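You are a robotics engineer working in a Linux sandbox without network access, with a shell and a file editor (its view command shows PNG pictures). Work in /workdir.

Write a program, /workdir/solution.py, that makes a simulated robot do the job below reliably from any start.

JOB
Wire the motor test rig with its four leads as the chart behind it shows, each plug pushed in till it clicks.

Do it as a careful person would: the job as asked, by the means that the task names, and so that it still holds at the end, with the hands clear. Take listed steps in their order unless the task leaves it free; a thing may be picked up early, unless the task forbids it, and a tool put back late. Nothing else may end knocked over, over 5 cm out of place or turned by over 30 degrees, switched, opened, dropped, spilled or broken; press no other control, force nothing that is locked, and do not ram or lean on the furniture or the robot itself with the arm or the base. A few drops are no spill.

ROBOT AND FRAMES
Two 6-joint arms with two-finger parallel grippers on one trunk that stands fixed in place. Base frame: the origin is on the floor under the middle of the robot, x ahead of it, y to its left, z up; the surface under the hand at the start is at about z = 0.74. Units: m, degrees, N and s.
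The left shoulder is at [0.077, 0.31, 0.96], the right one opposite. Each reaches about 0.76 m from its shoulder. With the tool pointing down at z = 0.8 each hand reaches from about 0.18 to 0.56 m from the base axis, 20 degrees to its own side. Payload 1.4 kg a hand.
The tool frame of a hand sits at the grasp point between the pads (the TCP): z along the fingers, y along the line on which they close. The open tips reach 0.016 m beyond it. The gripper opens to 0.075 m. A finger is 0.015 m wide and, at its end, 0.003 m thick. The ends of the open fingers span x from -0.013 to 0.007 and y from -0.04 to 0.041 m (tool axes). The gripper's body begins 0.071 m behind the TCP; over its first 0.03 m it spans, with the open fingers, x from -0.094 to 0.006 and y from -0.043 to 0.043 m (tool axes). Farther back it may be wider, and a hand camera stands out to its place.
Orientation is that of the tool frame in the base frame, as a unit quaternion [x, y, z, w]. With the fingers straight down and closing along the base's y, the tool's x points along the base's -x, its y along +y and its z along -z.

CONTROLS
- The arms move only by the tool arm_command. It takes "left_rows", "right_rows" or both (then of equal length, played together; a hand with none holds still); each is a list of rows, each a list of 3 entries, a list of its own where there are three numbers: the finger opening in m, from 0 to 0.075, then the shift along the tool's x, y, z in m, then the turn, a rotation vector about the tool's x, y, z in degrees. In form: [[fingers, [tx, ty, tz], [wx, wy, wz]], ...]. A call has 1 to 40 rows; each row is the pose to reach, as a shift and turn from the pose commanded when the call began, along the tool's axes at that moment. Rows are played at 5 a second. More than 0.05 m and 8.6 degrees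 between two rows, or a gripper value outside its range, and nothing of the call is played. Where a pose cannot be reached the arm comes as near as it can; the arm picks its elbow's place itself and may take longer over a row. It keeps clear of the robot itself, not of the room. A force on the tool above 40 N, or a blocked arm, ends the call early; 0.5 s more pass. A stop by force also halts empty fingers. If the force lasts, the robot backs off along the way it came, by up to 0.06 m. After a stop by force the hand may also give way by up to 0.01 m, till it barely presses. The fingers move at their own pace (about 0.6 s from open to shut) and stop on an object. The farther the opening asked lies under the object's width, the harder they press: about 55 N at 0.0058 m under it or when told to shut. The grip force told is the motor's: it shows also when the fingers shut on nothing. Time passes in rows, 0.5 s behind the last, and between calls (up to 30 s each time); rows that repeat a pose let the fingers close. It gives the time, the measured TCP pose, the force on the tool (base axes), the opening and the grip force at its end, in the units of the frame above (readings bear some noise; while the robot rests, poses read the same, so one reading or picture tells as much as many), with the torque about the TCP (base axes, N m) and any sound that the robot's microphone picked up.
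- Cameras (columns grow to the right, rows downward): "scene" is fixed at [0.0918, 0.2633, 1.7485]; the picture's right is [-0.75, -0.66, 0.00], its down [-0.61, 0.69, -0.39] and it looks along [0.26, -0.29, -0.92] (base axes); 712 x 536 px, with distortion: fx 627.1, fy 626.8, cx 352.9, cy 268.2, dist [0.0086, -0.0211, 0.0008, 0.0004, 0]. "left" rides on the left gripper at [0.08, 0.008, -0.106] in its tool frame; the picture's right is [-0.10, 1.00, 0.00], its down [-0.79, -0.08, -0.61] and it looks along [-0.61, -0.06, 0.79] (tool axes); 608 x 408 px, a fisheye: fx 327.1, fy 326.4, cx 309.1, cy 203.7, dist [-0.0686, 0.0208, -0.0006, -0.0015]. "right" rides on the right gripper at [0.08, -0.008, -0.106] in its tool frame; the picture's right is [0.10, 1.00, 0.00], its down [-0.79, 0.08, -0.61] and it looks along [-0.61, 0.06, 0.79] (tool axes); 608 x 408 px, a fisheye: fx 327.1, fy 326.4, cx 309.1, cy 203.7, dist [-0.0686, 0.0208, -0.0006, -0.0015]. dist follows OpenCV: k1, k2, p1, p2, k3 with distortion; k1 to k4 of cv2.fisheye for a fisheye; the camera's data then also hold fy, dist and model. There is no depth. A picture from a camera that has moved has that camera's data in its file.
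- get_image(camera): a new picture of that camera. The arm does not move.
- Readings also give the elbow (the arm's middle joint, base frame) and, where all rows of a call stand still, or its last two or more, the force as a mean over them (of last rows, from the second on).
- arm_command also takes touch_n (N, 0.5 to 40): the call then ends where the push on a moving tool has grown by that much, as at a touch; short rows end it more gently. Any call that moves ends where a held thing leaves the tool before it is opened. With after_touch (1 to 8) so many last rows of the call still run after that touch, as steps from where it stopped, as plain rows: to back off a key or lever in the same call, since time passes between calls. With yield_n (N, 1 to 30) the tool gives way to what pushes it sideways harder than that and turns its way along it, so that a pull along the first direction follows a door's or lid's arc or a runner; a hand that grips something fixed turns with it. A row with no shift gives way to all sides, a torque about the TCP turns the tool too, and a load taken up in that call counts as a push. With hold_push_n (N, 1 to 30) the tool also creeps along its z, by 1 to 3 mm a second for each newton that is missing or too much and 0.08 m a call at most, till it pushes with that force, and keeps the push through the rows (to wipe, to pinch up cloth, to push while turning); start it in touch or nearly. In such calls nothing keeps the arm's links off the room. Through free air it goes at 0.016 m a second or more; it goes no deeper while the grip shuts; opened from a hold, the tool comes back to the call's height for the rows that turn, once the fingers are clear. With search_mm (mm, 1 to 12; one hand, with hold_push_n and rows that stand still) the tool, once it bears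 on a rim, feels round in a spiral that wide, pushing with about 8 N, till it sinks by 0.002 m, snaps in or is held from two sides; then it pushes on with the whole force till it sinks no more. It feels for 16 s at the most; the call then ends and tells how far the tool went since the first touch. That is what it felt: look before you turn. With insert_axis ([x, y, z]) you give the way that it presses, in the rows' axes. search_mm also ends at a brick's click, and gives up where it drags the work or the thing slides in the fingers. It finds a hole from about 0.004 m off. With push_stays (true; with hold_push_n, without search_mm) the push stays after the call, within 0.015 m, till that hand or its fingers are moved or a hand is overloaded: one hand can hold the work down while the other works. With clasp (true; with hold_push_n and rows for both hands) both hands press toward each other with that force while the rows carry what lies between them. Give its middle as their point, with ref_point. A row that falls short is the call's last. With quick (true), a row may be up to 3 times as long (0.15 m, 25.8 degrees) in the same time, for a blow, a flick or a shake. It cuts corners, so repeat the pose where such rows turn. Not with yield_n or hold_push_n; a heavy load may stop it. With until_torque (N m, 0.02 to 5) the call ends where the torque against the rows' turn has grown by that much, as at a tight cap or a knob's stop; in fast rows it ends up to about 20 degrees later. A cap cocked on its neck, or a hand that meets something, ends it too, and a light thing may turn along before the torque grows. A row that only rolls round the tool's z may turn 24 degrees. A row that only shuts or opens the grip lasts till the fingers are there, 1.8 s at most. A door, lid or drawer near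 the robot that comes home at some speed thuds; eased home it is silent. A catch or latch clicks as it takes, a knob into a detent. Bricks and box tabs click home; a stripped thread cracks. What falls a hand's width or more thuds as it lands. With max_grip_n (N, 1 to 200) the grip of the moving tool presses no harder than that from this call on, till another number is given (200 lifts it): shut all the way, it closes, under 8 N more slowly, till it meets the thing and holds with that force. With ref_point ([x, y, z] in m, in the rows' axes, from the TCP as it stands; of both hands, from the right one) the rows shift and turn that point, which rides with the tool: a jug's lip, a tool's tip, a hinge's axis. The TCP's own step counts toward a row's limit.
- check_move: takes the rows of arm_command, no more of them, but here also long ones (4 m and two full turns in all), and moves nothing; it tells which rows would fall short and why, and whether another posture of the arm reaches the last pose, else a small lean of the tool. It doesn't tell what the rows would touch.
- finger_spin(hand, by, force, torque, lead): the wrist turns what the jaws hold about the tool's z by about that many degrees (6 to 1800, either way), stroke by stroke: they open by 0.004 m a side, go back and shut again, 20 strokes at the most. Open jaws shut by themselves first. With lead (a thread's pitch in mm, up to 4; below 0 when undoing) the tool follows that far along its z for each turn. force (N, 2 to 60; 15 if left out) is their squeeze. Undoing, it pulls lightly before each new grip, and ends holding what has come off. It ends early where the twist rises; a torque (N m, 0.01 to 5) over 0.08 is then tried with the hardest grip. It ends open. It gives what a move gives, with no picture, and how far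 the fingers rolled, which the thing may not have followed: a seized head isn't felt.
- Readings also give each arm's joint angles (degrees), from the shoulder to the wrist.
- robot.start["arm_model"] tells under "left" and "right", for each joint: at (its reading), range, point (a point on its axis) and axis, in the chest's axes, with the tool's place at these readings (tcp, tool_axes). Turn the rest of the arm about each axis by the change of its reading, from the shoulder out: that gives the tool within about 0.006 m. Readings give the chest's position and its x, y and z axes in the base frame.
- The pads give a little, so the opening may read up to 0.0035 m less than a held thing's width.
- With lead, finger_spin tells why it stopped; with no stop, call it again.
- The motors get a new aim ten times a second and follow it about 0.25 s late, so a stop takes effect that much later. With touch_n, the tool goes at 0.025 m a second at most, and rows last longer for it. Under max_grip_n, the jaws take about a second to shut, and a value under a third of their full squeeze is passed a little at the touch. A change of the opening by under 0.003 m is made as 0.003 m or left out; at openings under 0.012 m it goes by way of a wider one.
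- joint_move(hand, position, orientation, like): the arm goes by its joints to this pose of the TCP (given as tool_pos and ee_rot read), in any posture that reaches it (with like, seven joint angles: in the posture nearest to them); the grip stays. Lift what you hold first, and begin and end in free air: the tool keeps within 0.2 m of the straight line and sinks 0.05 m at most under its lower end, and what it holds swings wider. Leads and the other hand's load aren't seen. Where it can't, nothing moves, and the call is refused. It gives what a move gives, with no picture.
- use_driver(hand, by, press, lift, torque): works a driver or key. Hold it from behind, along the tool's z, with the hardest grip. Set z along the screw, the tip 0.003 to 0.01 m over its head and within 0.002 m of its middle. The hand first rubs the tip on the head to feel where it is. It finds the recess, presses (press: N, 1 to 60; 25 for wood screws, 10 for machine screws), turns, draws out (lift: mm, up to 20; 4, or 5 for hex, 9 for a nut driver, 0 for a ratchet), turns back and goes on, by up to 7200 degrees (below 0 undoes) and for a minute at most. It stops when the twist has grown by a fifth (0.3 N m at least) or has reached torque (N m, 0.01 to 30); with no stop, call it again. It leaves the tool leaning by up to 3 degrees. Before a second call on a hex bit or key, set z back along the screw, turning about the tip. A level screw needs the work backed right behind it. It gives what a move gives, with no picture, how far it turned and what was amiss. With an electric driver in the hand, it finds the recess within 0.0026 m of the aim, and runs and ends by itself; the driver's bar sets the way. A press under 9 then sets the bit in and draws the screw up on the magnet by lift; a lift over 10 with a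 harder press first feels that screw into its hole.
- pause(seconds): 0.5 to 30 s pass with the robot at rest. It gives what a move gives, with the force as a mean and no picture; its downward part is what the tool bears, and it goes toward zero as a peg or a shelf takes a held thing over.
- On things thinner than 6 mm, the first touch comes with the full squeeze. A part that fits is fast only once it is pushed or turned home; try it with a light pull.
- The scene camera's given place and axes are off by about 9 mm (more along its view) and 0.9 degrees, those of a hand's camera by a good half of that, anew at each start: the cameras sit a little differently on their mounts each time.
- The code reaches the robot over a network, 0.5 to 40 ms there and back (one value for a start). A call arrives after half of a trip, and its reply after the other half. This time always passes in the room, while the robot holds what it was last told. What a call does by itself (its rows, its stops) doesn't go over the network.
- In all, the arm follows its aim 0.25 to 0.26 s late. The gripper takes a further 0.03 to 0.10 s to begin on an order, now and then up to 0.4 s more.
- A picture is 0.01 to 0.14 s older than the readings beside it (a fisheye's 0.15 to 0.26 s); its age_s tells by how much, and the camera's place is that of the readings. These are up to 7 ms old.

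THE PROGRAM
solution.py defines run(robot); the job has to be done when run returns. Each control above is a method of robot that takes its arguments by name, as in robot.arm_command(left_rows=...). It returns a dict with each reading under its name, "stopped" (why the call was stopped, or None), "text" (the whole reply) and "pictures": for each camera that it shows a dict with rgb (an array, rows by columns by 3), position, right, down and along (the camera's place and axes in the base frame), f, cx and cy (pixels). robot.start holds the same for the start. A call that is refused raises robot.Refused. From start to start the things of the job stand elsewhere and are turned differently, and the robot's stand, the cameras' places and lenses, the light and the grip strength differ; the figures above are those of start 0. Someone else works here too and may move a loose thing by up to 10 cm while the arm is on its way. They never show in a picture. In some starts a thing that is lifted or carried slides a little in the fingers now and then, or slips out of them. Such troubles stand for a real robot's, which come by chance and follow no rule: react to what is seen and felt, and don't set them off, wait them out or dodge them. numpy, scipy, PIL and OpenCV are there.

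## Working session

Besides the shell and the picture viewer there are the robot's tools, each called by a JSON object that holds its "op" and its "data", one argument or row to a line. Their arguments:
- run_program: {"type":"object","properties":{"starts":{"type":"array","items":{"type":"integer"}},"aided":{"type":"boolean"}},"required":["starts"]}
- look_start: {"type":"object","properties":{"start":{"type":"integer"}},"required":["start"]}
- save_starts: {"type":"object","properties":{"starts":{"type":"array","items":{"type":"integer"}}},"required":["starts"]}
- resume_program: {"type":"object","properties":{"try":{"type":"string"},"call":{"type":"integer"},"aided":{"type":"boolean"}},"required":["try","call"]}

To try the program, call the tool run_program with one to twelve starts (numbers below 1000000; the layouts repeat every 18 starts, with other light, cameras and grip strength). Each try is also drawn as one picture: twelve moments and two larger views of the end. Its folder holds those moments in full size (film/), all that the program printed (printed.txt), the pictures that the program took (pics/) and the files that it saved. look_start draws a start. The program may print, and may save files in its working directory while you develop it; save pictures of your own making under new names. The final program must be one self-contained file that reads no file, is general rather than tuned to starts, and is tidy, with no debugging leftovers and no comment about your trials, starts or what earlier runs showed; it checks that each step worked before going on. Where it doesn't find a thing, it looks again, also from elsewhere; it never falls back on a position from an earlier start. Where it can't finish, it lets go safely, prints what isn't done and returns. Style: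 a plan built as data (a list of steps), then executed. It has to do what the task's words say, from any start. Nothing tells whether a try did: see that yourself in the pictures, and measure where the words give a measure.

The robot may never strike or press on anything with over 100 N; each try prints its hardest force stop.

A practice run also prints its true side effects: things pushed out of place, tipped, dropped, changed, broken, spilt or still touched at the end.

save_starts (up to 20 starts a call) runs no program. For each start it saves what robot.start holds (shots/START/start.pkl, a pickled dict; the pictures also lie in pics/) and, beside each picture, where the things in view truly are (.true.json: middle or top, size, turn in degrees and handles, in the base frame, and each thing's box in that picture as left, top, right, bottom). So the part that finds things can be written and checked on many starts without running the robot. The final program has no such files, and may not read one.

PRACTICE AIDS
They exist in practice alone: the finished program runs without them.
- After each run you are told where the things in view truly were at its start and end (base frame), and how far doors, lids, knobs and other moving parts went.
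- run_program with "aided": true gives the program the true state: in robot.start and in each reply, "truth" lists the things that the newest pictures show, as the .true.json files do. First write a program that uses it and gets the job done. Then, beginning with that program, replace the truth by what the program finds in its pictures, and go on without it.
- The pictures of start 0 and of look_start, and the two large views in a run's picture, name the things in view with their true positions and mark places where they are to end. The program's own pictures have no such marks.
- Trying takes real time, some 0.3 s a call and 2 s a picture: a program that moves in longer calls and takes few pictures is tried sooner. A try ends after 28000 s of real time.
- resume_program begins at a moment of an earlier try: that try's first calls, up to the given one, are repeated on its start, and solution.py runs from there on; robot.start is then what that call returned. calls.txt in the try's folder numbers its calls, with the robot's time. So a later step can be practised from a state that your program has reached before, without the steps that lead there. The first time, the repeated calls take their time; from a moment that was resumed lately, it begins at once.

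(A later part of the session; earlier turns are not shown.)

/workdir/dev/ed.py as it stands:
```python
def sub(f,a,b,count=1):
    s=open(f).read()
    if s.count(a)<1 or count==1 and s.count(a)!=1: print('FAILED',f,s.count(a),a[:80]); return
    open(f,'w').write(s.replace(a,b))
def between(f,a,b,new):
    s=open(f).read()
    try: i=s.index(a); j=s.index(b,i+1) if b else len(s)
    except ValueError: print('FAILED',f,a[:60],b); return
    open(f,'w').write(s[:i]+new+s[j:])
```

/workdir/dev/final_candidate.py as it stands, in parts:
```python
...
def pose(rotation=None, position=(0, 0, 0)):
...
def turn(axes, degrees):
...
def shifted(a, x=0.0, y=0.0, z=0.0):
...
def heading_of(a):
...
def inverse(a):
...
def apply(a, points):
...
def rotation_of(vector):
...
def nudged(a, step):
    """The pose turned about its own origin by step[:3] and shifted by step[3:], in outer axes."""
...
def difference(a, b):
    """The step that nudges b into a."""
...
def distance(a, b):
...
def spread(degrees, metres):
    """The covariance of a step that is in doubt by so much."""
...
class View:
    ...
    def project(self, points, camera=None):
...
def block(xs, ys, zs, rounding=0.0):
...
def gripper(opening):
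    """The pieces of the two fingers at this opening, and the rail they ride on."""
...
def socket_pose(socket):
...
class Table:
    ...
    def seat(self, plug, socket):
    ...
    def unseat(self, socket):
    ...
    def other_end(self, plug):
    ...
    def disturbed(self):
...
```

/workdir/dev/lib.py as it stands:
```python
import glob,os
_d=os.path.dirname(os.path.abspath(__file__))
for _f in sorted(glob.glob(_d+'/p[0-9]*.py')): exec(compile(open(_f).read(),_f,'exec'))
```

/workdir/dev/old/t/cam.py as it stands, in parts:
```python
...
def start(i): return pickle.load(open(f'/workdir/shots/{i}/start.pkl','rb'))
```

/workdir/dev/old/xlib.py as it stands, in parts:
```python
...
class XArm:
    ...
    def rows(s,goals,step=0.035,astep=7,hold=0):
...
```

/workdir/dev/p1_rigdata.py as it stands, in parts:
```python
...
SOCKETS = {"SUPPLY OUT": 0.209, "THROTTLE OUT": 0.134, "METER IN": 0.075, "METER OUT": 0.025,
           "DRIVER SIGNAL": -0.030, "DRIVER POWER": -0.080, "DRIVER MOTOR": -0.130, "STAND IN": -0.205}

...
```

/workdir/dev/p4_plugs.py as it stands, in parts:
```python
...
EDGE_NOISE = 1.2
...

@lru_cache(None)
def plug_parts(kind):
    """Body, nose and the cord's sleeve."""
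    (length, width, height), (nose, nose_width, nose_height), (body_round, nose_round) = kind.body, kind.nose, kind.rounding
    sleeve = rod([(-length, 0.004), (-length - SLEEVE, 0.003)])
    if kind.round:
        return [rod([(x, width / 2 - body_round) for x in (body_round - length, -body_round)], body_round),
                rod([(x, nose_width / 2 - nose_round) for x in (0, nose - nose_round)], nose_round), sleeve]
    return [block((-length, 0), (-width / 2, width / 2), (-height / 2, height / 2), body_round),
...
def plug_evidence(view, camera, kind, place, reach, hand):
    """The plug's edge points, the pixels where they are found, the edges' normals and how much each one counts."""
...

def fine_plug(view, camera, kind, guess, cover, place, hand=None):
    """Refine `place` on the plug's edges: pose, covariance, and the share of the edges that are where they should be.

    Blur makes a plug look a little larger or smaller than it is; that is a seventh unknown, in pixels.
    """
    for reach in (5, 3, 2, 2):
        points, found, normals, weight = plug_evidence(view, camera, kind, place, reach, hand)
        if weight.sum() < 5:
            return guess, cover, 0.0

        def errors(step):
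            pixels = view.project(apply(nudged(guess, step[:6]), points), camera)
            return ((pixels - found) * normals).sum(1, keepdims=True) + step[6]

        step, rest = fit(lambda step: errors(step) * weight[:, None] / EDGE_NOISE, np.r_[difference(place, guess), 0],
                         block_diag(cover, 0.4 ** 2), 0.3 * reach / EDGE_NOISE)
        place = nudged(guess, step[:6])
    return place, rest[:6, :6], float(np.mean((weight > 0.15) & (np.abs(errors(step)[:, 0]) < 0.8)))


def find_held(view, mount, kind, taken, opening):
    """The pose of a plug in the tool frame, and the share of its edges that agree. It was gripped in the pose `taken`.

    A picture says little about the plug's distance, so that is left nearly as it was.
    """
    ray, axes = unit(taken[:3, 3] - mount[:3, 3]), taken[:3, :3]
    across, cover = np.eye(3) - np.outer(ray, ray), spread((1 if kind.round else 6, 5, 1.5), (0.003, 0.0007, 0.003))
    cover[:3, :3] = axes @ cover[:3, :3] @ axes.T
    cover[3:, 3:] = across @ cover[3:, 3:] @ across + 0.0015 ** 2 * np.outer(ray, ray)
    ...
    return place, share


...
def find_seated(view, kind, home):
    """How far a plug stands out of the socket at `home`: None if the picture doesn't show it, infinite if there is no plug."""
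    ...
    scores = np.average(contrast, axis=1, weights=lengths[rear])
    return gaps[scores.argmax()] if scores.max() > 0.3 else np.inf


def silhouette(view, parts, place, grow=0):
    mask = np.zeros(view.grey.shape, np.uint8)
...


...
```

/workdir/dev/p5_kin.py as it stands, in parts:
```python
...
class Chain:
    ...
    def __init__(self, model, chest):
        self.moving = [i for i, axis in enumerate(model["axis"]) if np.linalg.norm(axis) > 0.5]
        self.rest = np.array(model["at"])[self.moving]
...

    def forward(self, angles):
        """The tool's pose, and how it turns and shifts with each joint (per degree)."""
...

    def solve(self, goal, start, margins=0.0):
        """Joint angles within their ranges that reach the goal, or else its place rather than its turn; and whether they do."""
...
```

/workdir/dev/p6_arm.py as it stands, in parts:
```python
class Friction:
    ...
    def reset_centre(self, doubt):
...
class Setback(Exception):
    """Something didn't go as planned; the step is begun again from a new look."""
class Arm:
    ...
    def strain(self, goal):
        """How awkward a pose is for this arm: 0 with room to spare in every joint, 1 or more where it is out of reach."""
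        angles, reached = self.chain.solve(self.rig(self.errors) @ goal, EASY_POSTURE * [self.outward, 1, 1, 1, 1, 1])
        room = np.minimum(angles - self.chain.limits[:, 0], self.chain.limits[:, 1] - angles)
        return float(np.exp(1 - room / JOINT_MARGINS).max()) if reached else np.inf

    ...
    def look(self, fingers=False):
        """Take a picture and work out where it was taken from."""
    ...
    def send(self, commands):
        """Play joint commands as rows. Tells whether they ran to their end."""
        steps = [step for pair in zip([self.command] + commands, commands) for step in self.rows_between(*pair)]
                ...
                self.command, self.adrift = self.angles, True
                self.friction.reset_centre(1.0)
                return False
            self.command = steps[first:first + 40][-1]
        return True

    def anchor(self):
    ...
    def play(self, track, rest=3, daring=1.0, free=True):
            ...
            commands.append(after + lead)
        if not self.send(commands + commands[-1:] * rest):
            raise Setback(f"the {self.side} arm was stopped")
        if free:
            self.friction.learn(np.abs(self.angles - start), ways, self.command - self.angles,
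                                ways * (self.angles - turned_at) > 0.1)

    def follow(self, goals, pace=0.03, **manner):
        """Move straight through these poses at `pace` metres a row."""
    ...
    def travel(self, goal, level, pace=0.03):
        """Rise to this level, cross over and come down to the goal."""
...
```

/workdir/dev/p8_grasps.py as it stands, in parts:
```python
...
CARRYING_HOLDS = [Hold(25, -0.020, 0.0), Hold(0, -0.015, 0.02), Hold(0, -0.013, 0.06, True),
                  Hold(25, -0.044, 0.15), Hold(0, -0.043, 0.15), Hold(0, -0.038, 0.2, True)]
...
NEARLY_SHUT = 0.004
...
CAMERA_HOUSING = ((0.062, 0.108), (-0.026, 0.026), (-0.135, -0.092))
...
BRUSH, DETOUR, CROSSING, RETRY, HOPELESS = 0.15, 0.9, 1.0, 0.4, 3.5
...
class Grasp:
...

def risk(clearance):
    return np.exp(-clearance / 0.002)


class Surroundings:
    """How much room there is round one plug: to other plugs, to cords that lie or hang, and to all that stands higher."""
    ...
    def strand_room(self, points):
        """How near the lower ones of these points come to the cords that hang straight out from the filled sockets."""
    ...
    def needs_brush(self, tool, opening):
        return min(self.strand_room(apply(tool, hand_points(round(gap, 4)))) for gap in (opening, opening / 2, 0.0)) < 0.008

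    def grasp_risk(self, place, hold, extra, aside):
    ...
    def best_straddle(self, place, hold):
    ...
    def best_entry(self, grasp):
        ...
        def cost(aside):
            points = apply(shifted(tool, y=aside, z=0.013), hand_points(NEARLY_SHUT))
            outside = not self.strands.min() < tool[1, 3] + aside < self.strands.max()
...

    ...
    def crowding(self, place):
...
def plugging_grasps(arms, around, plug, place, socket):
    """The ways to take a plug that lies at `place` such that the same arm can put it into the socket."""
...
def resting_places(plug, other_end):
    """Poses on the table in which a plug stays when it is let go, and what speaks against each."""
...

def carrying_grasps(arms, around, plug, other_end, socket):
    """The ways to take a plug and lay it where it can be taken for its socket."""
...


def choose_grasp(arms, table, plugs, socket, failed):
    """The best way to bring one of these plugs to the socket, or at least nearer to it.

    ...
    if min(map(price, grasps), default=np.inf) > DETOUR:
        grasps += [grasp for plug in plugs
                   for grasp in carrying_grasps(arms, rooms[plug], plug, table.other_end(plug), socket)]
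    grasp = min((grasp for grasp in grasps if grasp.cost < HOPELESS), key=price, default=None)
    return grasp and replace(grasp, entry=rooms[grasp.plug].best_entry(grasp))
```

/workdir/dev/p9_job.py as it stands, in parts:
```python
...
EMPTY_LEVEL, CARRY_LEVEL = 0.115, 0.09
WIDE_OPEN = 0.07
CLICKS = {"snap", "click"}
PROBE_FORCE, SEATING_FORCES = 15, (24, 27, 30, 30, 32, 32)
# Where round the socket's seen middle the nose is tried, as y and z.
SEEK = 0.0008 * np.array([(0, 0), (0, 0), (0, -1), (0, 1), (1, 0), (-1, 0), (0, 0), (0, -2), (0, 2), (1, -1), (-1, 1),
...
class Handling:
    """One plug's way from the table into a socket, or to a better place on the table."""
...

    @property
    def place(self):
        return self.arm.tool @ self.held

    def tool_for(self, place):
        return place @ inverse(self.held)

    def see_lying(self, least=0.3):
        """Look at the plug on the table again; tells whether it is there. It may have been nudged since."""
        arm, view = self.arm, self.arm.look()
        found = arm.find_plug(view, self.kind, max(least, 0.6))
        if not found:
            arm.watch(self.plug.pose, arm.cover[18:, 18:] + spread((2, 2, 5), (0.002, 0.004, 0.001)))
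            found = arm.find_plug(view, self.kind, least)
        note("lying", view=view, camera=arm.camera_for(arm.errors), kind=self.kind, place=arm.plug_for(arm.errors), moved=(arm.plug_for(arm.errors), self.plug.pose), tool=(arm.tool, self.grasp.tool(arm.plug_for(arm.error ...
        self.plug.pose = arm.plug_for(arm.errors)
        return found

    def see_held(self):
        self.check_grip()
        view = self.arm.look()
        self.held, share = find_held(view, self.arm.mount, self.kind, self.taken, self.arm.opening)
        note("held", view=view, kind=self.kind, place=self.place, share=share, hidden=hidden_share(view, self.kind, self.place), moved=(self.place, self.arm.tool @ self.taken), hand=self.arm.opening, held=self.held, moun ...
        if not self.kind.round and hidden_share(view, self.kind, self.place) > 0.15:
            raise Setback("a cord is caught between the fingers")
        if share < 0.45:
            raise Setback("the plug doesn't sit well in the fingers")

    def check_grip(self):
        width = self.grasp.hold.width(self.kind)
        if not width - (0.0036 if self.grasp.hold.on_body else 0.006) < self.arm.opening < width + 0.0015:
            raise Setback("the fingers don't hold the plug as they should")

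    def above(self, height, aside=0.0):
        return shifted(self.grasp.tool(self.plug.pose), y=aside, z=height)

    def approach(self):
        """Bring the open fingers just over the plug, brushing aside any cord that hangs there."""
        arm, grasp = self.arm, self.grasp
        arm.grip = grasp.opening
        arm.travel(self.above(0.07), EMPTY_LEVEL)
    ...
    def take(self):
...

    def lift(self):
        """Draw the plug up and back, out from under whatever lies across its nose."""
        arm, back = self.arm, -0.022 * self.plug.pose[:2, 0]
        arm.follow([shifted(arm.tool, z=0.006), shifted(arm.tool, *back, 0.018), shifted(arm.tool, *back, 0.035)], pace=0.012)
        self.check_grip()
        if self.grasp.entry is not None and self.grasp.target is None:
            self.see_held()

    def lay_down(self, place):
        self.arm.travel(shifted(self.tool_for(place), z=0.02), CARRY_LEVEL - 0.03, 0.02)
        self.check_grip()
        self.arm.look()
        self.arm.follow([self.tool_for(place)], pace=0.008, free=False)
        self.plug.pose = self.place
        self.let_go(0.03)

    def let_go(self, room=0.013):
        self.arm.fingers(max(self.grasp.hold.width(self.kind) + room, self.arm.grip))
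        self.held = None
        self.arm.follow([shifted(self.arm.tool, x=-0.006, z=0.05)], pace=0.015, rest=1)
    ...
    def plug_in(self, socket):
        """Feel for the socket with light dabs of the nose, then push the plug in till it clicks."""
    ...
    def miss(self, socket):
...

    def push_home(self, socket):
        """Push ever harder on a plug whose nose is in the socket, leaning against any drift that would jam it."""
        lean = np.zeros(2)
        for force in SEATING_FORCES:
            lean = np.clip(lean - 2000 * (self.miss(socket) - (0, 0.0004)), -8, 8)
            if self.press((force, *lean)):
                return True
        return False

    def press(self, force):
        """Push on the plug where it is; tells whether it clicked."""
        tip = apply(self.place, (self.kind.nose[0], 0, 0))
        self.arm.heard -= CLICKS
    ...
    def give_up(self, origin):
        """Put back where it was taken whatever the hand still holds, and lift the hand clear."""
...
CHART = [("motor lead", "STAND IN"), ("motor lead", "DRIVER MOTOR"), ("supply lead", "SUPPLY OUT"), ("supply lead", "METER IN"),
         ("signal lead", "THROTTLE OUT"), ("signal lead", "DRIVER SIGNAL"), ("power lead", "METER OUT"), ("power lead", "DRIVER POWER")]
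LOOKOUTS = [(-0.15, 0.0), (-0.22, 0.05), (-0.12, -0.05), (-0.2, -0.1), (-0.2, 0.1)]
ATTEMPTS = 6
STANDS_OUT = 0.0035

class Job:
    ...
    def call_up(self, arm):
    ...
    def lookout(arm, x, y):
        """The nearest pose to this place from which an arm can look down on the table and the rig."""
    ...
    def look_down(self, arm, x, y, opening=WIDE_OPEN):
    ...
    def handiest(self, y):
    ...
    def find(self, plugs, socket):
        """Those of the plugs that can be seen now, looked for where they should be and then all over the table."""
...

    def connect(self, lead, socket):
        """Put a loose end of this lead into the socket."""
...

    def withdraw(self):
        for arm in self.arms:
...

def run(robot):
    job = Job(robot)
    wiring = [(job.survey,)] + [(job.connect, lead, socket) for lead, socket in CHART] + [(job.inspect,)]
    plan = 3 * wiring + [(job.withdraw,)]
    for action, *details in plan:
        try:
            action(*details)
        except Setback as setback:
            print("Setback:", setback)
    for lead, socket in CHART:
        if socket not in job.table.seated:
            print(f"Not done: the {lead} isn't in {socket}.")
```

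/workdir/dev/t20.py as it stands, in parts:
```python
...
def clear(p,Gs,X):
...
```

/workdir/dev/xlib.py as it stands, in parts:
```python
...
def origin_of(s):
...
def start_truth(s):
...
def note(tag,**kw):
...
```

```bash
cd /workdir/dev; cp stub.py ../solution.py; cat > e.py <<'EOF'
from ed import *
sub('p1_rigdata.py','"STAND IN": -0.205}','"STAND IN": -0.2056}')

# ---- seated gap
between('p4_plugs.py','    return gaps[scores.argmax()] if','def silhouette','''    if scores.max() < 0.3:
        return np.inf
    step = np.r_[0, 0, 0, -max(gaps[scores.argmax()], 0), 0, 0, 0]
    for reach in (3, 2, 2):
        points, found, normals, weight = plug_evidence(view, view.pose, kind, nudged(home, step[:6]), reach, None)
        weight = (weight * (points[:, 0] < -0.012) / 0.6)[:, None]
        step = fit(lambda step: edge_errors(view, view.pose, home, step, points, found, normals) * weight, step,
                   block_diag(spread((1, 1.5, 3), (0.004, 0.0005, 0.0003)), 0.3 ** 2), 0.5 * reach)[0]
    return -step[3]


''')
between('p4_plugs.py','def fine_plug','def find_held','''def edge_errors(view, camera, guess, step, points, found, normals):
    """How far out of the found edges a plug's points lie after this step.

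    Blur makes a plug look a little larger or smaller than it is; that is the step's seventh entry, in pixels.
    """
    pixels = view.project(apply(nudged(guess, step[:6]), points), camera)
    return ((pixels - found) * normals).sum(1, keepdims=True) + step[6]


def fine_plug(view, camera, kind, guess, cover, place, hand=None):
    """Refine `place` on the plug's edges: pose, covariance, and the share of the edges that are where they should be."""
    for reach in (5, 3, 2, 2):
        *edges, weight = plug_evidence(view, camera, kind, place, reach, hand)
        if weight.sum() < 5:
            return guess, cover, 0.0
        step, rest = fit(lambda step: edge_errors(view, camera, guess, step, *edges) * weight[:, None] / EDGE_NOISE,
                         np.r_[difference(place, guess), 0], block_diag(cover, 0.4 ** 2), 0.3 * reach / EDGE_NOISE)
        place = nudged(guess, step[:6])
    errors = edge_errors(view, camera, guess, step, *edges)[:, 0]
    return place, rest[:6, :6], float(np.mean((weight > 0.15) & (np.abs(errors) < 0.8)))


''')

# ---- the robot's cross beam
f='p5_kin.py'
between(f,'    def forward','    def solve','''    def unfold(self, angles):
        """The tool's pose, and each joint's axis and a point on it."""
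        frame, axes, points = np.eye(4), [], []
        for point, axis, angle in zip(self.points, self.axes, np.radians(angles - self.rest)):
            axes.append(frame[:3, :3] @ axis)
            points.append(apply(frame, point))
            rotation = rotation_of(axis * angle)
            frame = frame @ pose(rotation, point - rotation @ point)
        return frame @ self.tool, axes, points

    def forward(self, angles):
        """The tool's pose, and how it turns and shifts with each joint (per degree)."""
        tool, axes, points = self.unfold(angles)
        return tool, np.radians(np.c_[axes, np.cross(axes, tool[:3, 3] - points)].T)

    def body_room(self, angles):
        """How far the wrist and the hand's camera are from meeting the beam that carries the shoulders."""
        tool, _, points = self.unfold(angles)
        offsets = apply(inverse(self.chest), [points[4], apply(tool, (0.079, 0, -0.125))]) - (0.127, 0, -0.138)
        return (np.hypot(offsets[:, 0], offsets[:, 2]) - (0.159, 0.061)).min()

''')
sub(f,"        self.moving = [i","        self.chest = chest\n        self.moving = [i")
f='p6_arm.py'
sub(f,"        return float(np.exp(1 - room / JOINT_MARGINS).max()) if reached else np.inf",
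"""        tight = max((1 - room / JOINT_MARGINS).max(), -self.chain.body_room(angles) / 0.012)
        return float(np.exp(tight)) if reached else np.inf""")
sub(f,"0 with room to spare in every joint, 1 or more where","0 with room to spare, 1 or more where")
sub(f,'''        """Play joint commands as rows. Tells whether they ran to their end."""''','''        """Play joint commands as rows. Gives None if they ran to their end, else the reply that says otherwise."""''')
sub(f,"""                self.friction.reset_centre(1.0)
                return False
            self.command = steps[first:first + 40][-1]
        return True
""","""                self.friction.reset_centre(1.0)
                return reply
            self.command = steps[first:first + 40][-1]
        return None
""")
sub(f,"""        if not self.send(commands + commands[-1:] * rest):
            raise Setback(f"the {self.side} arm was stopped")
        if free:
""","""        amiss = self.send(commands + commands[-1:] * rest)
        if amiss and amiss["stopped"]:
            raise Setback(f"the {self.side} arm was stopped")
        if free and not amiss:
""")

# ---- grasps
f='p8_grasps.py'
between(f,'@lru_cache(None)\ndef hand_points','def risk','''@lru_cache(None)
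def hand_points(opening, whole=True):
    """Points along the edges of the fingers and, for the whole hand, of their rail and the camera; in tool axes."""
    parts = gripper(opening) + [block(*CAMERA_HOUSING)] if whole else gripper(opening)[:-1]
    return np.concatenate([np.linspace(a, b, 7) for part in parts for a, b in part.ends])


''')
sub(f,"""        return min(self.strand_room(apply(tool, hand_points(round(gap, 4)))) for gap in (opening, opening / 2, 0.0)) < 0.008
""","""        fingers = np.concatenate([hand_points(round(opening * part, 4), False) for part in (1, 0.5, 0)])
        return self.strand_room(apply(tool, fingers)) < 0.008
""")
sub(f,"apply(shifted(tool, y=aside, z=0.013), hand_points(NEARLY_SHUT))","apply(shifted(tool, y=aside, z=0.013), hand_points(NEARLY_SHUT, False))")
between(f,'def carrying_grasps','def choose_grasp','''def handy_spots(arms, around, plug, other_end, socket):
    """Places to lay a plug so that it can be taken for its socket, each with its cost; the best first."""
    spots = []
    for place, cost in resting_places(plug, other_end):
        onward = min((grasp.cost for grasp in plugging_grasps(arms, around, plug, place, socket)), default=np.inf)
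        spots.append((cost + onward + around.crowding(place) + distance(place, plug.pose), place))
    return sorted(spots, key=lambda spot: spot[0])


def carrying_grasps(arms, around, plug, spots):
    """The ways to take a plug and lay it on the best of these spots that the hand can reach."""
    for hold, arm in product(CARRYING_HOLDS, arms):
        strain = arm.strain(hold.tool(plug.kind, plug.pose))
        if strain < 1:
            cost, opening, aside = around.best_straddle(plug.pose, hold)
            for onward, place in spots:
                if arm.strain(hold.tool(plug.kind, place)) < 0.5:
                    yield Grasp(plug, arm, hold, aside, opening, DETOUR + cost + strain + 0.5 * onward, target=place)
                    break


''')
sub(f,"""        grasps += [grasp for plug in plugs
                   for grasp in carrying_grasps(arms, rooms[plug], plug, table.other_end(plug), socket)]
""","""        for plug, around in rooms.items():
            grasps += carrying_grasps(arms, around, plug, handy_spots(arms, around, plug, table.other_end(plug), socket))
""")

# ---- handling
f='p9_job.py'
sub(f,"PROBE_FORCE, SEATING_FORCES = 15, (24, 27, 30, 30, 32, 32)\n","""PROBE_FORCE = 15
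# The pushes that seat a plug, as x, y and z; the later ones rock it.
SEATING_FORCES = [(26, 0, 0), (29, 0, 0), (31, 0, -3), (31, 0, 3), (32, 3, 0), (32, -3, 0)]
""")
between(f,'    def lift','    def let_go','''    def lift(self):
        """Draw the plug up and back, out from under whatever lies across its nose."""
        arm, back = self.arm, -0.022 * self.plug.pose[:2, 0]
        if arm.strain(shifted(arm.tool, *back, 0.018)) > 0.6:
            back = (0, 0)
        arm.follow([shifted(arm.tool, z=0.006), shifted(arm.tool, *back, 0.018), shifted(arm.tool, *back, 0.035)], pace=0.012)
        self.check_grip()
        if self.grasp.entry is not None and self.grasp.target is None:
            self.see_held()

    def lay_down(self, place):
        self.arm.travel(shifted(self.tool_for(place), z=0.02), CARRY_LEVEL - 0.03, 0.02)
        self.check_grip()
        self.arm.look()
        self.arm.follow([self.tool_for(place)], pace=0.008, free=False)
        self.plug.pose = self.place
        self.let_go(0.025)

''')
between(f,'    def push_home','    def press','''    def push_home(self, socket):
        """Push ever harder on a plug whose nose is in the socket, leaning against any drift that would jam it."""
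        lean = np.zeros(3)
        for force in SEATING_FORCES:
            drift = self.miss(socket) - (0, 0.0004)
            lean[1:] = np.clip(lean[1:] - 2500 * (drift - np.clip(drift, -0.0005, 0.0005)), -7, 7)
            if self.press(lean + force):
                self.press(lean + SEATING_FORCES[0])
                return True
        return False

''')
between(f,'    def connect','    def withdraw','''    @property
    def oriented(self):
        return [arm for arm in self.arms if arm.knows_rig]

    def loose(self, lead):
        return [plug for plug in self.table.plugs if plug.lead == lead and plug.kind in self.found]

    def make_room(self, lead, sockets):
        """Where a loop from these sockets will hang over a lead, lay the lead's left plug midway between its strands."""
        middle = np.mean([SOCKETS[socket] for socket in sockets])
        for _ in range(4):
            if len(self.loose(lead)) < 2 or set(sockets) & set(self.table.seated):
                return
            move = room_making_move(self.find(self.loose(lead), sockets[0]), middle)
            if move is None:
                return
            plug, place = move
            grasps = carrying_grasps(self.oriented, Surroundings(self.table, plug), plug, [(0, place)])
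            grasp = min(grasps, key=lambda grasp: grasp.cost, default=None)
            note("grasp", grasp=grasp, socket="room")
            if grasp is None or grasp.cost > HOPELESS:
                return
            self.handle(grasp)

    def connect(self, lead, socket):
        """Put a loose end of this lead into the socket."""
        failed = []
        for _ in range(ATTEMPTS):
            if socket in self.table.seated or not self.loose(lead):
                return
            grasp = choose_grasp(self.oriented, self.table, self.find(self.loose(lead), socket), socket, failed)
            note("grasp", grasp=grasp, socket=socket)
            if grasp is None:
                return
            if not self.handle(grasp, socket):
                failed.append((grasp.plug, grasp.hold))
            if "pop" in self.heard:
                self.inspect()

    def handle(self, grasp, socket=None):
        """Take a plug and bring it where the grasp is meant to; tells whether that worked."""
        self.call_up(grasp.arm)
        self.table.disturbed()
        self.inspected = False
        handling = Handling(grasp)
        try:
            handling.take()
            if grasp.target is not None:
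                handling.lift()
                handling.lay_down(grasp.target)
                return True
            if socket in self.table.seated:
                handling.push_home(socket)
            else:
                handling.lift()
                handling.plug_in(socket)
            self.table.seat(grasp.plug, socket)
            handling.let_go()
            return True
        except Setback as setback:
            note("setback", why=setback)
            try:
                handling.give_up(grasp.plug.pose)
            except Setback:
                handling.let_go()
            return False

    def inspect(self):
        """Look at every socket that was filled. A plug that stands out is pushed home; one that is gone counts as loose."""
        if self.inspected:
            return
        self.heard.clear()
        readings = {socket: [] for socket in self.table.seated}
        for y, ((x, aside), opening) in product((0.13, -0.13), zip(LOOKOUTS, (WIDE_OPEN, NEARLY_SHUT, WIDE_OPEN))):
            view = self.look_down(self.handiest(y), x, y + aside, opening)
            for socket, plug in self.table.seated.items() if view else ():
                readings[socket].append(find_seated(view, plug.kind, socket_pose(socket)))
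        self.inspected = True
        note("inspect", gaps=" ".join(f"{np.median([g for g in v if g is not None and g < 1]) * 1000:.1f}" for k, v in readings.items()))
        for socket, gaps in readings.items():
            plug, seen = self.table.seated[socket], [gap for gap in gaps if gap not in (None, np.inf)]
            if not seen and np.inf in gaps:
                self.table.unseat(socket)
            elif seen and np.median(seen) > STANDS_OUT:
                plug.pose, plug.doubt = shifted(socket_pose(socket), x=-np.median(seen)), spread(2, 0.001)
                grasps = plugging_grasps(self.oriented, Surroundings(self.table, plug), plug, plug.pose, socket)
                self.handle(min(grasps, key=lambda grasp: grasp.cost), socket)

''')
sub(f,"STANDS_OUT = 0.0035","STANDS_OUT = 0.0019")
between(f,'def run',None,'''def run(robot):
    job = Job(robot)
    wiring = [(job.survey,), (job.make_room, "power lead", ["DRIVER MOTOR", "STAND IN"]),
              *((job.connect, lead, socket) for lead, socket in CHART), (job.inspect,)]
    plan = 3 * wiring + [(job.withdraw,)]
    for action, *details in plan:
        for _ in range(3):
            try:
                action(*details)
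                break
            except Setback as setback:
                print("Setback:", setback)
    for lead, socket in CHART:
        if socket not in job.table.seated:
            print(f"Not done: the {lead} isn't in {socket}.")
''')
open('p8_grasps.py','a').write('''

def room_making_move(plugs, middle):
    """The next plug and place that bring the left of these two plugs onto the line y = `middle`; None if all is well."""
    def aside(plug):
        return apply(plug.pose, (-0.03, 0, 0))[1] - middle

    if len(plugs) < 2:
        return None
    right, left = sorted(plugs, key=aside)
    if not 0.008 < abs(aside(left)) < 0.08:
        return None
    plug, goal = (right, -0.058) if aside(right) > -0.047 else (left, 0.0)
    x = np.clip(apply(plug.pose, (-0.03, 0, 0))[0], -0.15, -0.1)
    return plug, pose(turn("z", 0.6 * heading_of(plug.pose)), (x, middle + goal, plug.kind.body[2] / 2)) @ pose(None, (0.03, 0, 0))
''')
EOF
python e.py; python -c "import lib"; cat t1.py | head -30
```

```text
from xlib import *
V=pickle.load(open('startviews.pkl','rb'))
class R: pass
for s in eval(sys.argv[1]):
    r=R(); r.start=pickle.load(open(f'../shots/{s}/start.pkl','rb'))
    job=Job(r)
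    for a in job.arms: a.errors[9:12]=origin_of(s)-BENCH
    print(s,[ (a.side,[None if (p:=job.lookout(a,x,y)) is None else round(p[1,3],2) for x in(-0.12,-0.17,-0.24) for y in (-0.2,0.2)]) for a in job.arms], r.start['left_tool_pos'], r.start['right_tool_pos'])
    for side in('left','right'):
        v=View(r.start['pictures'][side]); v.pose,v.free,ok=V[s,side]
        job.table.take_in(v)
    P=[p for p in job.table.plugs if p.pose is not None]
    for lead,socket in CHART:
        t0=time.time(); v=choose_grasp(job.arms,job.table,[p for p in P if p.lead==lead],socket,[])
        print('  ',socket,round(time.time()-t0,1),v and f" {v.plug.lead} {v.arm.side} at({v.plug.pose[0,3]*1000:.0f},{v.plug.pose[1,3]*1000:.0f},{heading_of(v.plug.pose):.0f}) {v.hold.pitch} op{v.opening:.3f} as{v.aside} cost{v.cost:.2f}"+('' if v.target is None else f" to({v.target[0,3]*1000:.0f},{v.target[1,3]*1000:.0f},{heading_of(v.target):.0f})"))
```

```bash
cd /workdir/dev; cat t10.py; cat > t1.py <<'EOF'
from xlib import *
class R: pass
for s in eval(sys.argv[1]):
    r=R(); r.start=pickle.load(open(f'../shots/{s}/start.pkl','rb'))
    job=Job(r); o=origin_of(s)
    for a in job.arms: a.errors[9:12]=o-BENCH
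    T=sorted([t for t in start_truth(s) if 'plug' in t['name']],key=lambda t:-t['centre'][1])
    if len(T)!=8: print(s,len(T)); continue
    for p,t in zip(job.table.plugs,T):
        p.pose=pose(turn('z',t['yaw']+90),(np.array(t['centre'])-o)*(1,1,0)+(0,0,0.0054))@pose(None,((0.036-p.kind.nose[0])/2,0,0)); p.fresh=True
    v=choose_grasp(job.arms,job.table,job.table.plugs[:2],'STAND IN',[])
    m=room_making_move(job.table.plugs[6:],-0.1678); f=lambda a:f"({a[0,3]*1000:.0f},{a[1,3]*1000:.0f},{heading_of(a):.0f})"
    g=m and min(carrying_grasps(job.arms,Surroundings(job.table,m[0]),m[0],[(0,m[1])]),key=lambda g:g.cost)
    print(s,v and f"{v.arm.side} at{f(v.plug.pose)} {v.hold.pitch} c{v.cost:.2f}"+('' if v.target is None else f" to{f(v.target)}"),'|',m and f"{f(m[0].pose)}->{f(m[1])} {g.arm.side} {g.hold.pitch} {g.cost:.2f}",'|',[None if (p:=job.lookout(a,x,0)) is None else round(float(p[1,3]),2) for a in job.arms for x in(-0.12,-0.22)])
EOF
python t1.py "range(18)"
```

```text
from xlib import *
for s in range(18):
    T=[t for t in start_truth(s) if 'plug' in t['name']]; o=origin_of(s)
    T.sort(key=lambda t:-t['centre'][1])
    L=[]
    for t in T:
        h=(t['yaw']+90+180)%360-180; c=np.array(t['centre'])-o; n=KIND[t['name'].split()[0]].nose[0]
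        p=c[:2]-(n-0.036)/2*np.array([np.cos(np.radians(h)),np.sin(np.radians(h))])
        L.append(f"{t['name'][:3]}({p[0]*1000:4.0f},{p[1]*1000:4.0f},{h:3.0f})")
    print(f'{s:2d}',' '.join(L))
0 right at(-117,167,-19) 38 c0.34 | (-85,-199,-7)->(-85,-170,-4) right 0 0.98 | [0.12, 0.0, -0.06, 0.0]
1 right at(-57,183,37) 38 c0.47 | (-90,-213,23)->(-89,-161,14) right 0 0.99 | [0.16, 0.06, -0.02, 0.0]
2 right at(-59,175,-2) 38 c0.18 | (-147,-214,-25)->(-121,-234,-15) right 0 1.05 | [0.16, 0.06, -0.02, 0.0]
3 left at(-45,142,15) 44 c0.64 | (-74,-213,-17)->(-73,-231,-10) right 25 0.94 | [0.14, 0.0, -0.3, -0.1]
4 right at(-109,174,-10) 38 c0.25 | None | [0.12, 0.0, -0.06, 0.0]
5 right at(-68,177,-9) 38 c0.37 | (-54,-188,-3)->(-70,-227,-2) right 25 1.03 | [0.12, 0.0, -0.06, 0.0]
6 right at(-74,162,22) 38 c0.16 | (-55,-194,-6)->(-70,-170,-4) right 25 1.03 | [0.12, 0.0, -0.06, 0.0]
7 right at(-113,162,18) 38 c0.09 | (-86,-194,20)->(-85,-220,12) right 0 0.96 | [0.24, 0.06, -0.2, 0.0]
8 right at(-90,115,-12) 38 c0.17 | (-129,-198,-1)->(-120,-226,-1) right 0 1.00 | [0.12, 0.0, -0.06, 0.0]
9 right at(-99,169,18) 38 c0.16 | (-118,-199,-27)->(-116,-234,-16) right 0 0.99 | [0.12, 0.0, -0.06, 0.0]
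10 right at(-65,176,2) 38 c0.22 | (-85,-200,7)->(-85,-166,4) right 0 0.98 | [0.12, 0.0, -0.08, 0.0]
11 right at(-136,140,-6) 32 c0.58 | (-71,-217,-19)->(-71,-174,-11) right 25 1.06 | [0.12, 0.0, -0.06, 0.0]
12 right at(-74,141,-5) 38 c0.18 | None | [0.12, 0.0, -0.06, 0.0]
13 right at(-94,111,-10) 38 c0.16 | None | [0.12, 0.0, -0.06, 0.0]
14 right at(-43,198,6) 38 c0.34 | (-92,-185,35)->(-89,-215,21) right 0 0.98 | [0.12, 0.0, -0.06, 0.0]
15 right at(-74,174,19) 38 c0.17 | (-68,-185,10)->(-70,-165,6) right 25 1.07 | [0.12, 0.0, -0.06, 0.0]
16 left at(-45,168,4) 44 c0.70 | (-135,-219,-22)->(-121,-233,-13) right 0 0.95 | [0.14, 0.0, -0.3, -0.1]
17 right at(-102,184,-18) 44 c0.99 | (-59,-195,18)->(-71,-220,11) right 25 1.05 | [0.12, 0.0, -0.06, 0.0]
```

{"op": "run_program", "data": {
  "starts": [5,17,1,7,9,14],
  "aided": true
}}

```text
start 5: the program ran to its end; ended at 549 s after 305 calls; force stops 0; side effects: none; picture: runs/026_start5/film.png
truly, at the start (base frame, m): red lead middle [0.292, -0.01, 0.745]; red lead plug middle [0.374, 0.062, 0.745], turned -64.0 degrees; red lead plug middle [0.398, 0.009, 0.746], turned -63.0 degrees; red lead middle [0.321, -0.177, 0.743]; red lead plug middle [0.426, -0.153, 0.745], turned -93.0 degrees; red lead plug middle [0.423, -0.211, 0.745], turned -93.0 degrees; blue lead middle [0.294, -0.075, 0.743]; blue lead plug middle [0.402, -0.051, 0.746], turned -93.0 degrees; blue lead plug middle [0.399, -0.109, 0.746], turned -93.0 degrees; black lead middle [0.311, 0.2, 0.743]; black lead plug middle [0.418, 0.212, 0.745], turned -99.0 degrees; black lead plug middle [0.409, 0.155, 0.745], turned -99.0 degrees; arm board middle [0.397, -0.425, 0.748], turned -90.0 degrees; orange motor arm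 middle [0.3, -0.423, 0.771], turned -88.0 degrees; blue motor arm middle [0.365, -0.423, 0.771], turned -89.0 degrees; orange motor arm middle [0.429, -0.423, 0.771], turned -91.0 degrees
truly, at the end (base frame, m): red lead middle [0.377, 0.118, 0.768]; red lead plug middle [0.477, 0.185, 0.782], turned -90.0 degrees; red lead plug middle [0.477, 0.051, 0.782], turned -90.0 degrees; red lead middle [0.375, -0.053, 0.771]; red lead plug middle [0.477, 0.001, 0.782], turned -90.0 degrees; red lead plug middle [0.477, -0.104, 0.782], turned -90.0 degrees; blue lead middle [0.379, 0.03, 0.769]; blue lead plug middle [0.479, 0.11, 0.782], turned -90.0 degrees; blue lead plug middle [0.479, -0.054, 0.782], turned -90.0 degrees; black lead middle [0.374, -0.192, 0.77]; black lead plug middle [0.477, -0.154, 0.782], turned -90.0 degrees; black lead plug middle [0.477, -0.23, 0.782], turned -90.0 degrees; orange motor arm middle [0.3, -0.423, 0.771], turned -88.0 degrees; blue motor arm middle [0.365, -0.423, 0.771], turned -89.0 degrees; orange motor arm middle [0.429, -0.423, 0.771], turned -91.0 degrees; arm board middle [0.397, -0.425, 0.748], turned -90.0 degrees
seen in:8 calls 305 t 549 cpu 31 setbacks 0 dabs 22 snaps 8

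start 17: the program ran to its end; ended at 1408 s after 798 calls; force stops 4, the hardest at 40 N; side effects: none; picture: runs/026_start17/film.png
truly, at the start (base frame, m): red lead middle [0.294, -0.001, 0.743]; red lead plug middle [0.396, 0.034, 0.745], turned -87.0 degrees; red lead plug middle [0.4, -0.024, 0.745], turned -87.0 degrees; red lead middle [0.311, -0.227, 0.743]; red lead plug middle [0.402, -0.168, 0.745], turned -72.0 degrees; red lead plug middle [0.419, -0.223, 0.745], turned -72.0 degrees; blue lead middle [0.31, -0.093, 0.743]; blue lead plug middle [0.417, -0.063, 0.746], turned -89.0 degrees; blue lead plug middle [0.418, -0.121, 0.746], turned -89.0 degrees; black lead middle [0.287, 0.224, 0.743]; black lead plug middle [0.395, 0.219, 0.745], turned -108.0 degrees; black lead plug middle [0.376, 0.164, 0.745], turned -108.0 degrees; orange motor arm middle [0.3, -0.423, 0.771], turned -88.0 degrees; arm board middle [0.397, -0.425, 0.748], turned -90.0 degrees; blue motor arm middle [0.365, -0.423, 0.771], turned -89.0 degrees; orange motor arm middle [0.429, -0.423, 0.771], turned -91.0 degrees
truly, at the end (base frame, m): red lead middle [0.376, 0.123, 0.765]; red lead plug middle [0.477, 0.185, 0.782], turned -90.0 degrees; red lead plug middle [0.475, 0.053, 0.781], turned -96.0 degrees; red lead middle [0.374, -0.049, 0.769]; red lead plug middle [0.477, 0.001, 0.782], turned -90.0 degrees; red lead plug middle [0.475, -0.103, 0.781], turned -93.0 degrees; blue lead middle [0.395, 0.027, 0.767]; blue lead plug middle [0.479, 0.11, 0.782], turned -90.0 degrees; blue lead plug middle [0.479, -0.054, 0.782], turned 90.0 degrees; black lead middle [0.382, -0.194, 0.769]; black lead plug middle [0.477, -0.23, 0.782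], turned -90.0 degrees; black lead plug middle [0.477, -0.154, 0.782], turned -90.0 degrees; orange motor arm middle [0.3, -0.423, 0.771], turned -88.0 degrees; blue motor arm middle [0.365, -0.423, 0.771], turned -89.0 degrees; orange motor arm middle [0.429, -0.423, 0.771], turned -91.0 degrees; arm board middle [0.397, -0.425, 0.748], turned -90.0 degrees
  return _methods._mean(a, axis=axis, dtype=dtype,
  ret = ret.dtype.type(ret / rcount)
seen in:6 calls 798 t 1408 cpu 98 setbacks 11 dabs 37 snaps 10

start 1: the program ran to its end; ended at 1240 s after 706 calls; force stops 0; side effects: none; picture: runs/026_start1/film.png
truly, at the start (base frame, m): red lead middle [0.337, -0.01, 0.746]; red lead plug middle [0.44, -0.012, 0.745], turned -106.0 degrees; red lead plug middle [0.438, -0.037, 0.745], turned -91.0 degrees; red lead middle [0.3, -0.347, 0.743]; red lead plug middle [0.388, -0.292, 0.745], turned -67.0 degrees; red lead plug middle [0.411, -0.345, 0.745], turned -67.0 degrees; blue lead middle [0.317, -0.149, 0.743]; blue lead plug middle [0.427, -0.15, 0.746], turned -105.0 degrees; blue lead plug middle [0.412, -0.206, 0.746], turned -105.0 degrees; black lead middle [0.327, 0.06, 0.746]; black lead plug middle [0.408, 0.127, 0.745], turned -65.0 degrees; black lead plug middle [0.423, 0.101, 0.746], turned -53.0 degrees; arm board middle [0.397, -0.475, 0.748], turned -90.0 degrees; orange motor arm middle [0.3, -0.473, 0.771], turned -88.0 degrees; blue motor arm middle [0.365, -0.473, 0.771], turned -89.0 degrees; orange motor arm middle [0.429, -0.473, 0.771], turned -91.0 degrees
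truly, at the end (base frame, m): red lead middle [0.378, -0.016, 0.78]; red lead plug middle [0.466, 0.03, 0.781], turned 129.0 degrees; red lead plug middle [0.477, 0.001, 0.782], turned 90.0 degrees; red lead middle [0.376, -0.094, 0.77]; red lead plug middle [0.477, -0.049, 0.782], turned -90.0 degrees; red lead plug middle [0.477, -0.154, 0.782], turned -90.0 degrees; blue lead middle [0.381, -0.022, 0.762]; blue lead plug middle [0.479, 0.06, 0.782], turned -90.0 degrees; blue lead plug middle [0.479, -0.104, 0.782], turned -90.0 degrees; black lead middle [0.374, -0.242, 0.767]; black lead plug middle [0.477, -0.204, 0.781], turned -90.0 degrees; black lead plug middle [0.477, -0.28, 0.782], turned -90.0 degrees; orange motor arm middle [0.3, -0.473, 0.771], turned -88.0 degrees; blue motor arm middle [0.365, -0.473, 0.771], turned -89.0 degrees; arm board middle [0.397, -0.475, 0.748], turned -90.0 degrees; orange motor arm middle [0.429, -0.473, 0.771], turned -91.0 degrees
Not done: the supply lead isn't in SUPPLY OUT.
seen in:7 calls 706 t 1240 cpu 101 setbacks 12 dabs 56 snaps 7

start 7: the program ran to its end; ended at 526 s after 301 calls; force stops 0; side effects: none; picture: runs/026_start7/film.png
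truly, at the start (base frame, m): red lead middle [0.373, 0.008, 0.743]; red lead plug middle [0.458, 0.074, 0.745], turned -68.0 degrees; red lead plug middle [0.48, 0.021, 0.745], turned -68.0 degrees; red lead middle [0.334, -0.23, 0.743]; red lead plug middle [0.422, -0.168, 0.745], turned -70.0 degrees; red lead plug middle [0.442, -0.222, 0.745], turned -70.0 degrees; blue lead middle [0.346, -0.105, 0.743]; blue lead plug middle [0.44, -0.047, 0.746], turned -74.0 degrees; blue lead plug middle [0.456, -0.103, 0.746], turned -74.0 degrees; black lead middle [0.307, 0.13, 0.743]; black lead plug middle [0.397, 0.189, 0.745], turned -72.0 degrees; black lead plug middle [0.415, 0.134, 0.745], turned -72.0 degrees; orange motor arm middle [0.35, -0.423, 0.771], turned -88.0 degrees; arm board middle [0.447, -0.425, 0.748], turned -90.0 degrees; blue motor arm middle [0.415, -0.423, 0.771], turned -89.0 degrees; orange motor arm middle [0.479, -0.423, 0.771], turned -91.0 degrees
truly, at the end (base frame, m): red lead middle [0.427, 0.118, 0.769]; red lead plug middle [0.527, 0.185, 0.782], turned -90.0 degrees; red lead plug middle [0.527, 0.051, 0.782], turned -90.0 degrees; red lead middle [0.425, -0.052, 0.772]; red lead plug middle [0.527, 0.001, 0.782], turned -90.0 degrees; red lead plug middle [0.527, -0.104, 0.783], turned -90.0 degrees; blue lead middle [0.429, 0.029, 0.77]; blue lead plug middle [0.529, 0.11, 0.782], turned -90.0 degrees; blue lead plug middle [0.529, -0.054, 0.782], turned -90.0 degrees; black lead middle [0.424, -0.186, 0.771]; black lead plug middle [0.527, -0.154, 0.782], turned -90.0 degrees; black lead plug middle [0.527, -0.23, 0.782], turned -91.0 degrees; orange motor arm middle [0.35, -0.423, 0.771], turned -88.0 degrees;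 blue motor arm middle [0.415, -0.423, 0.771], turned -89.0 degrees; arm board middle [0.447, -0.425, 0.748], turned -90.0 degrees; orange motor arm middle [0.479, -0.423, 0.771], turned -91.0 degrees
seen in:8 calls 301 t 526 cpu 34 setbacks 0 dabs 19 snaps 8

start 9: the program ran to its end; ended at 549 s after 313 calls; force stops 0; side effects: none; picture: runs/026_start9/film.png
truly, at the start (base frame, m): red lead middle [0.288, -0.011, 0.743]; red lead plug middle [0.382, 0.044, 0.745], turned -76.0 degrees; red lead plug middle [0.396, -0.012, 0.745], turned -75.0 degrees; red lead middle [0.28, -0.143, 0.745]; red lead plug middle [0.387, -0.161, 0.746], turned -115.0 degrees; red lead plug middle [0.36, -0.217, 0.745], turned -117.0 degrees; blue lead middle [0.307, -0.11, 0.743]; blue lead plug middle [0.405, -0.059, 0.746], turned -77.0 degrees; blue lead plug middle [0.418, -0.116, 0.746], turned -80.0 degrees; black lead middle [0.271, 0.136, 0.743]; black lead plug middle [0.361, 0.196, 0.745], turned -72.0 degrees; black lead plug middle [0.379, 0.141, 0.745], turned -72.0 degrees; arm board middle [0.397, -0.425, 0.748], turned -90.0 degrees; orange motor arm middle [0.3, -0.423, 0.771], turned -88.0 degrees; blue motor arm middle [0.365, -0.423, 0.771], turned -89.0 degrees; orange motor arm middle [0.429, -0.423, 0.771], turned -91.0 degrees
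truly, at the end (base frame, m): red lead middle [0.377, 0.118, 0.769]; red lead plug middle [0.477, 0.185, 0.782], turned -90.0 degrees; red lead plug middle [0.477, 0.051, 0.782], turned -90.0 degrees; red lead middle [0.375, -0.053, 0.769]; red lead plug middle [0.477, 0.001, 0.782], turned -90.0 degrees; red lead plug middle [0.477, -0.104, 0.782], turned -90.0 degrees; blue lead middle [0.38, 0.03, 0.769]; blue lead plug middle [0.479, 0.11, 0.782], turned -90.0 degrees; blue lead plug middle [0.479, -0.054, 0.782], turned -90.0 degrees; black lead middle [0.374, -0.184, 0.766]; black lead plug middle [0.477, -0.154, 0.781], turned -90.0 degrees; black lead plug middle [0.476, -0.231, 0.781], turned -89.0 degrees; orange motor arm middle [0.3, -0.423, 0.771], turned -88.0 degrees; blue motor arm middle [0.365, -0.423, 0.771], turned -89.0 degrees; orange motor arm middle [0.429, -0.423, 0.771], turned -91.0 degrees; arm board middle [0.397, -0.425, 0.748], turned -90.0 degrees
seen in:8 calls 313 t 549 cpu 35 setbacks 1 dabs 11 snaps 8

start 14: the program ran to its end; ended at 532 s after 300 calls; force stops 0; side effects: none; picture: runs/026_start14/film.png
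truly, at the start (base frame, m): red lead middle [0.305, 0.035, 0.743]; red lead plug middle [0.411, 0.058, 0.745], turned -93.0 degrees; red lead plug middle [0.408, 0.0, 0.745], turned -93.0 degrees; red lead middle [0.285, -0.252, 0.743]; red lead plug middle [0.354, -0.169, 0.745], turned -55.0 degrees; red lead plug middle [0.387, -0.216, 0.745], turned -55.0 degrees; blue lead middle [0.319, -0.124, 0.743]; blue lead plug middle [0.419, -0.077, 0.746], turned -80.0 degrees; blue lead plug middle [0.429, -0.134, 0.746], turned -80.0 degrees; black lead middle [0.328, 0.19, 0.743]; black lead plug middle [0.428, 0.23, 0.745], turned -84.0 degrees; black lead plug middle [0.434, 0.173, 0.745], turned -84.0 degrees; arm board middle [0.397, -0.425, 0.748], turned -90.0 degrees; orange motor arm middle [0.3, -0.423, 0.771], turned -88.0 degrees; blue motor arm middle [0.365, -0.423, 0.771], turned -89.0 degrees; orange motor arm middle [0.429, -0.423, 0.771], turned -91.0 degrees
truly, at the end (base frame, m): red lead middle [0.377, 0.118, 0.769]; red lead plug middle [0.477, 0.185, 0.782], turned -90.0 degrees; red lead plug middle [0.477, 0.051, 0.782], turned -90.0 degrees; red lead middle [0.375, -0.053, 0.772]; red lead plug middle [0.477, 0.001, 0.782], turned -90.0 degrees; red lead plug middle [0.477, -0.104, 0.782], turned -90.0 degrees; blue lead middle [0.379, 0.03, 0.77]; blue lead plug middle [0.479, 0.11, 0.782], turned -90.0 degrees; blue lead plug middle [0.479, -0.054, 0.782], turned -90.0 degrees; black lead middle [0.374, -0.189, 0.77]; black lead plug middle [0.477, -0.154, 0.782], turned -90.0 degrees; black lead plug middle [0.477, -0.23, 0.782], turned -90.0 degrees; orange motor arm middle [0.3, -0.423, 0.771], turned -88.0 degrees; blue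 motor arm middle [0.365, -0.423, 0.771], turned -89.0 degrees; orange motor arm middle [0.429, -0.423, 0.771], turned -91.0 degrees; arm board middle [0.397, -0.425, 0.748], turned -90.0 degrees
seen in:8 calls 300 t 532 cpu 37 setbacks 0 dabs 15 snaps 8
```

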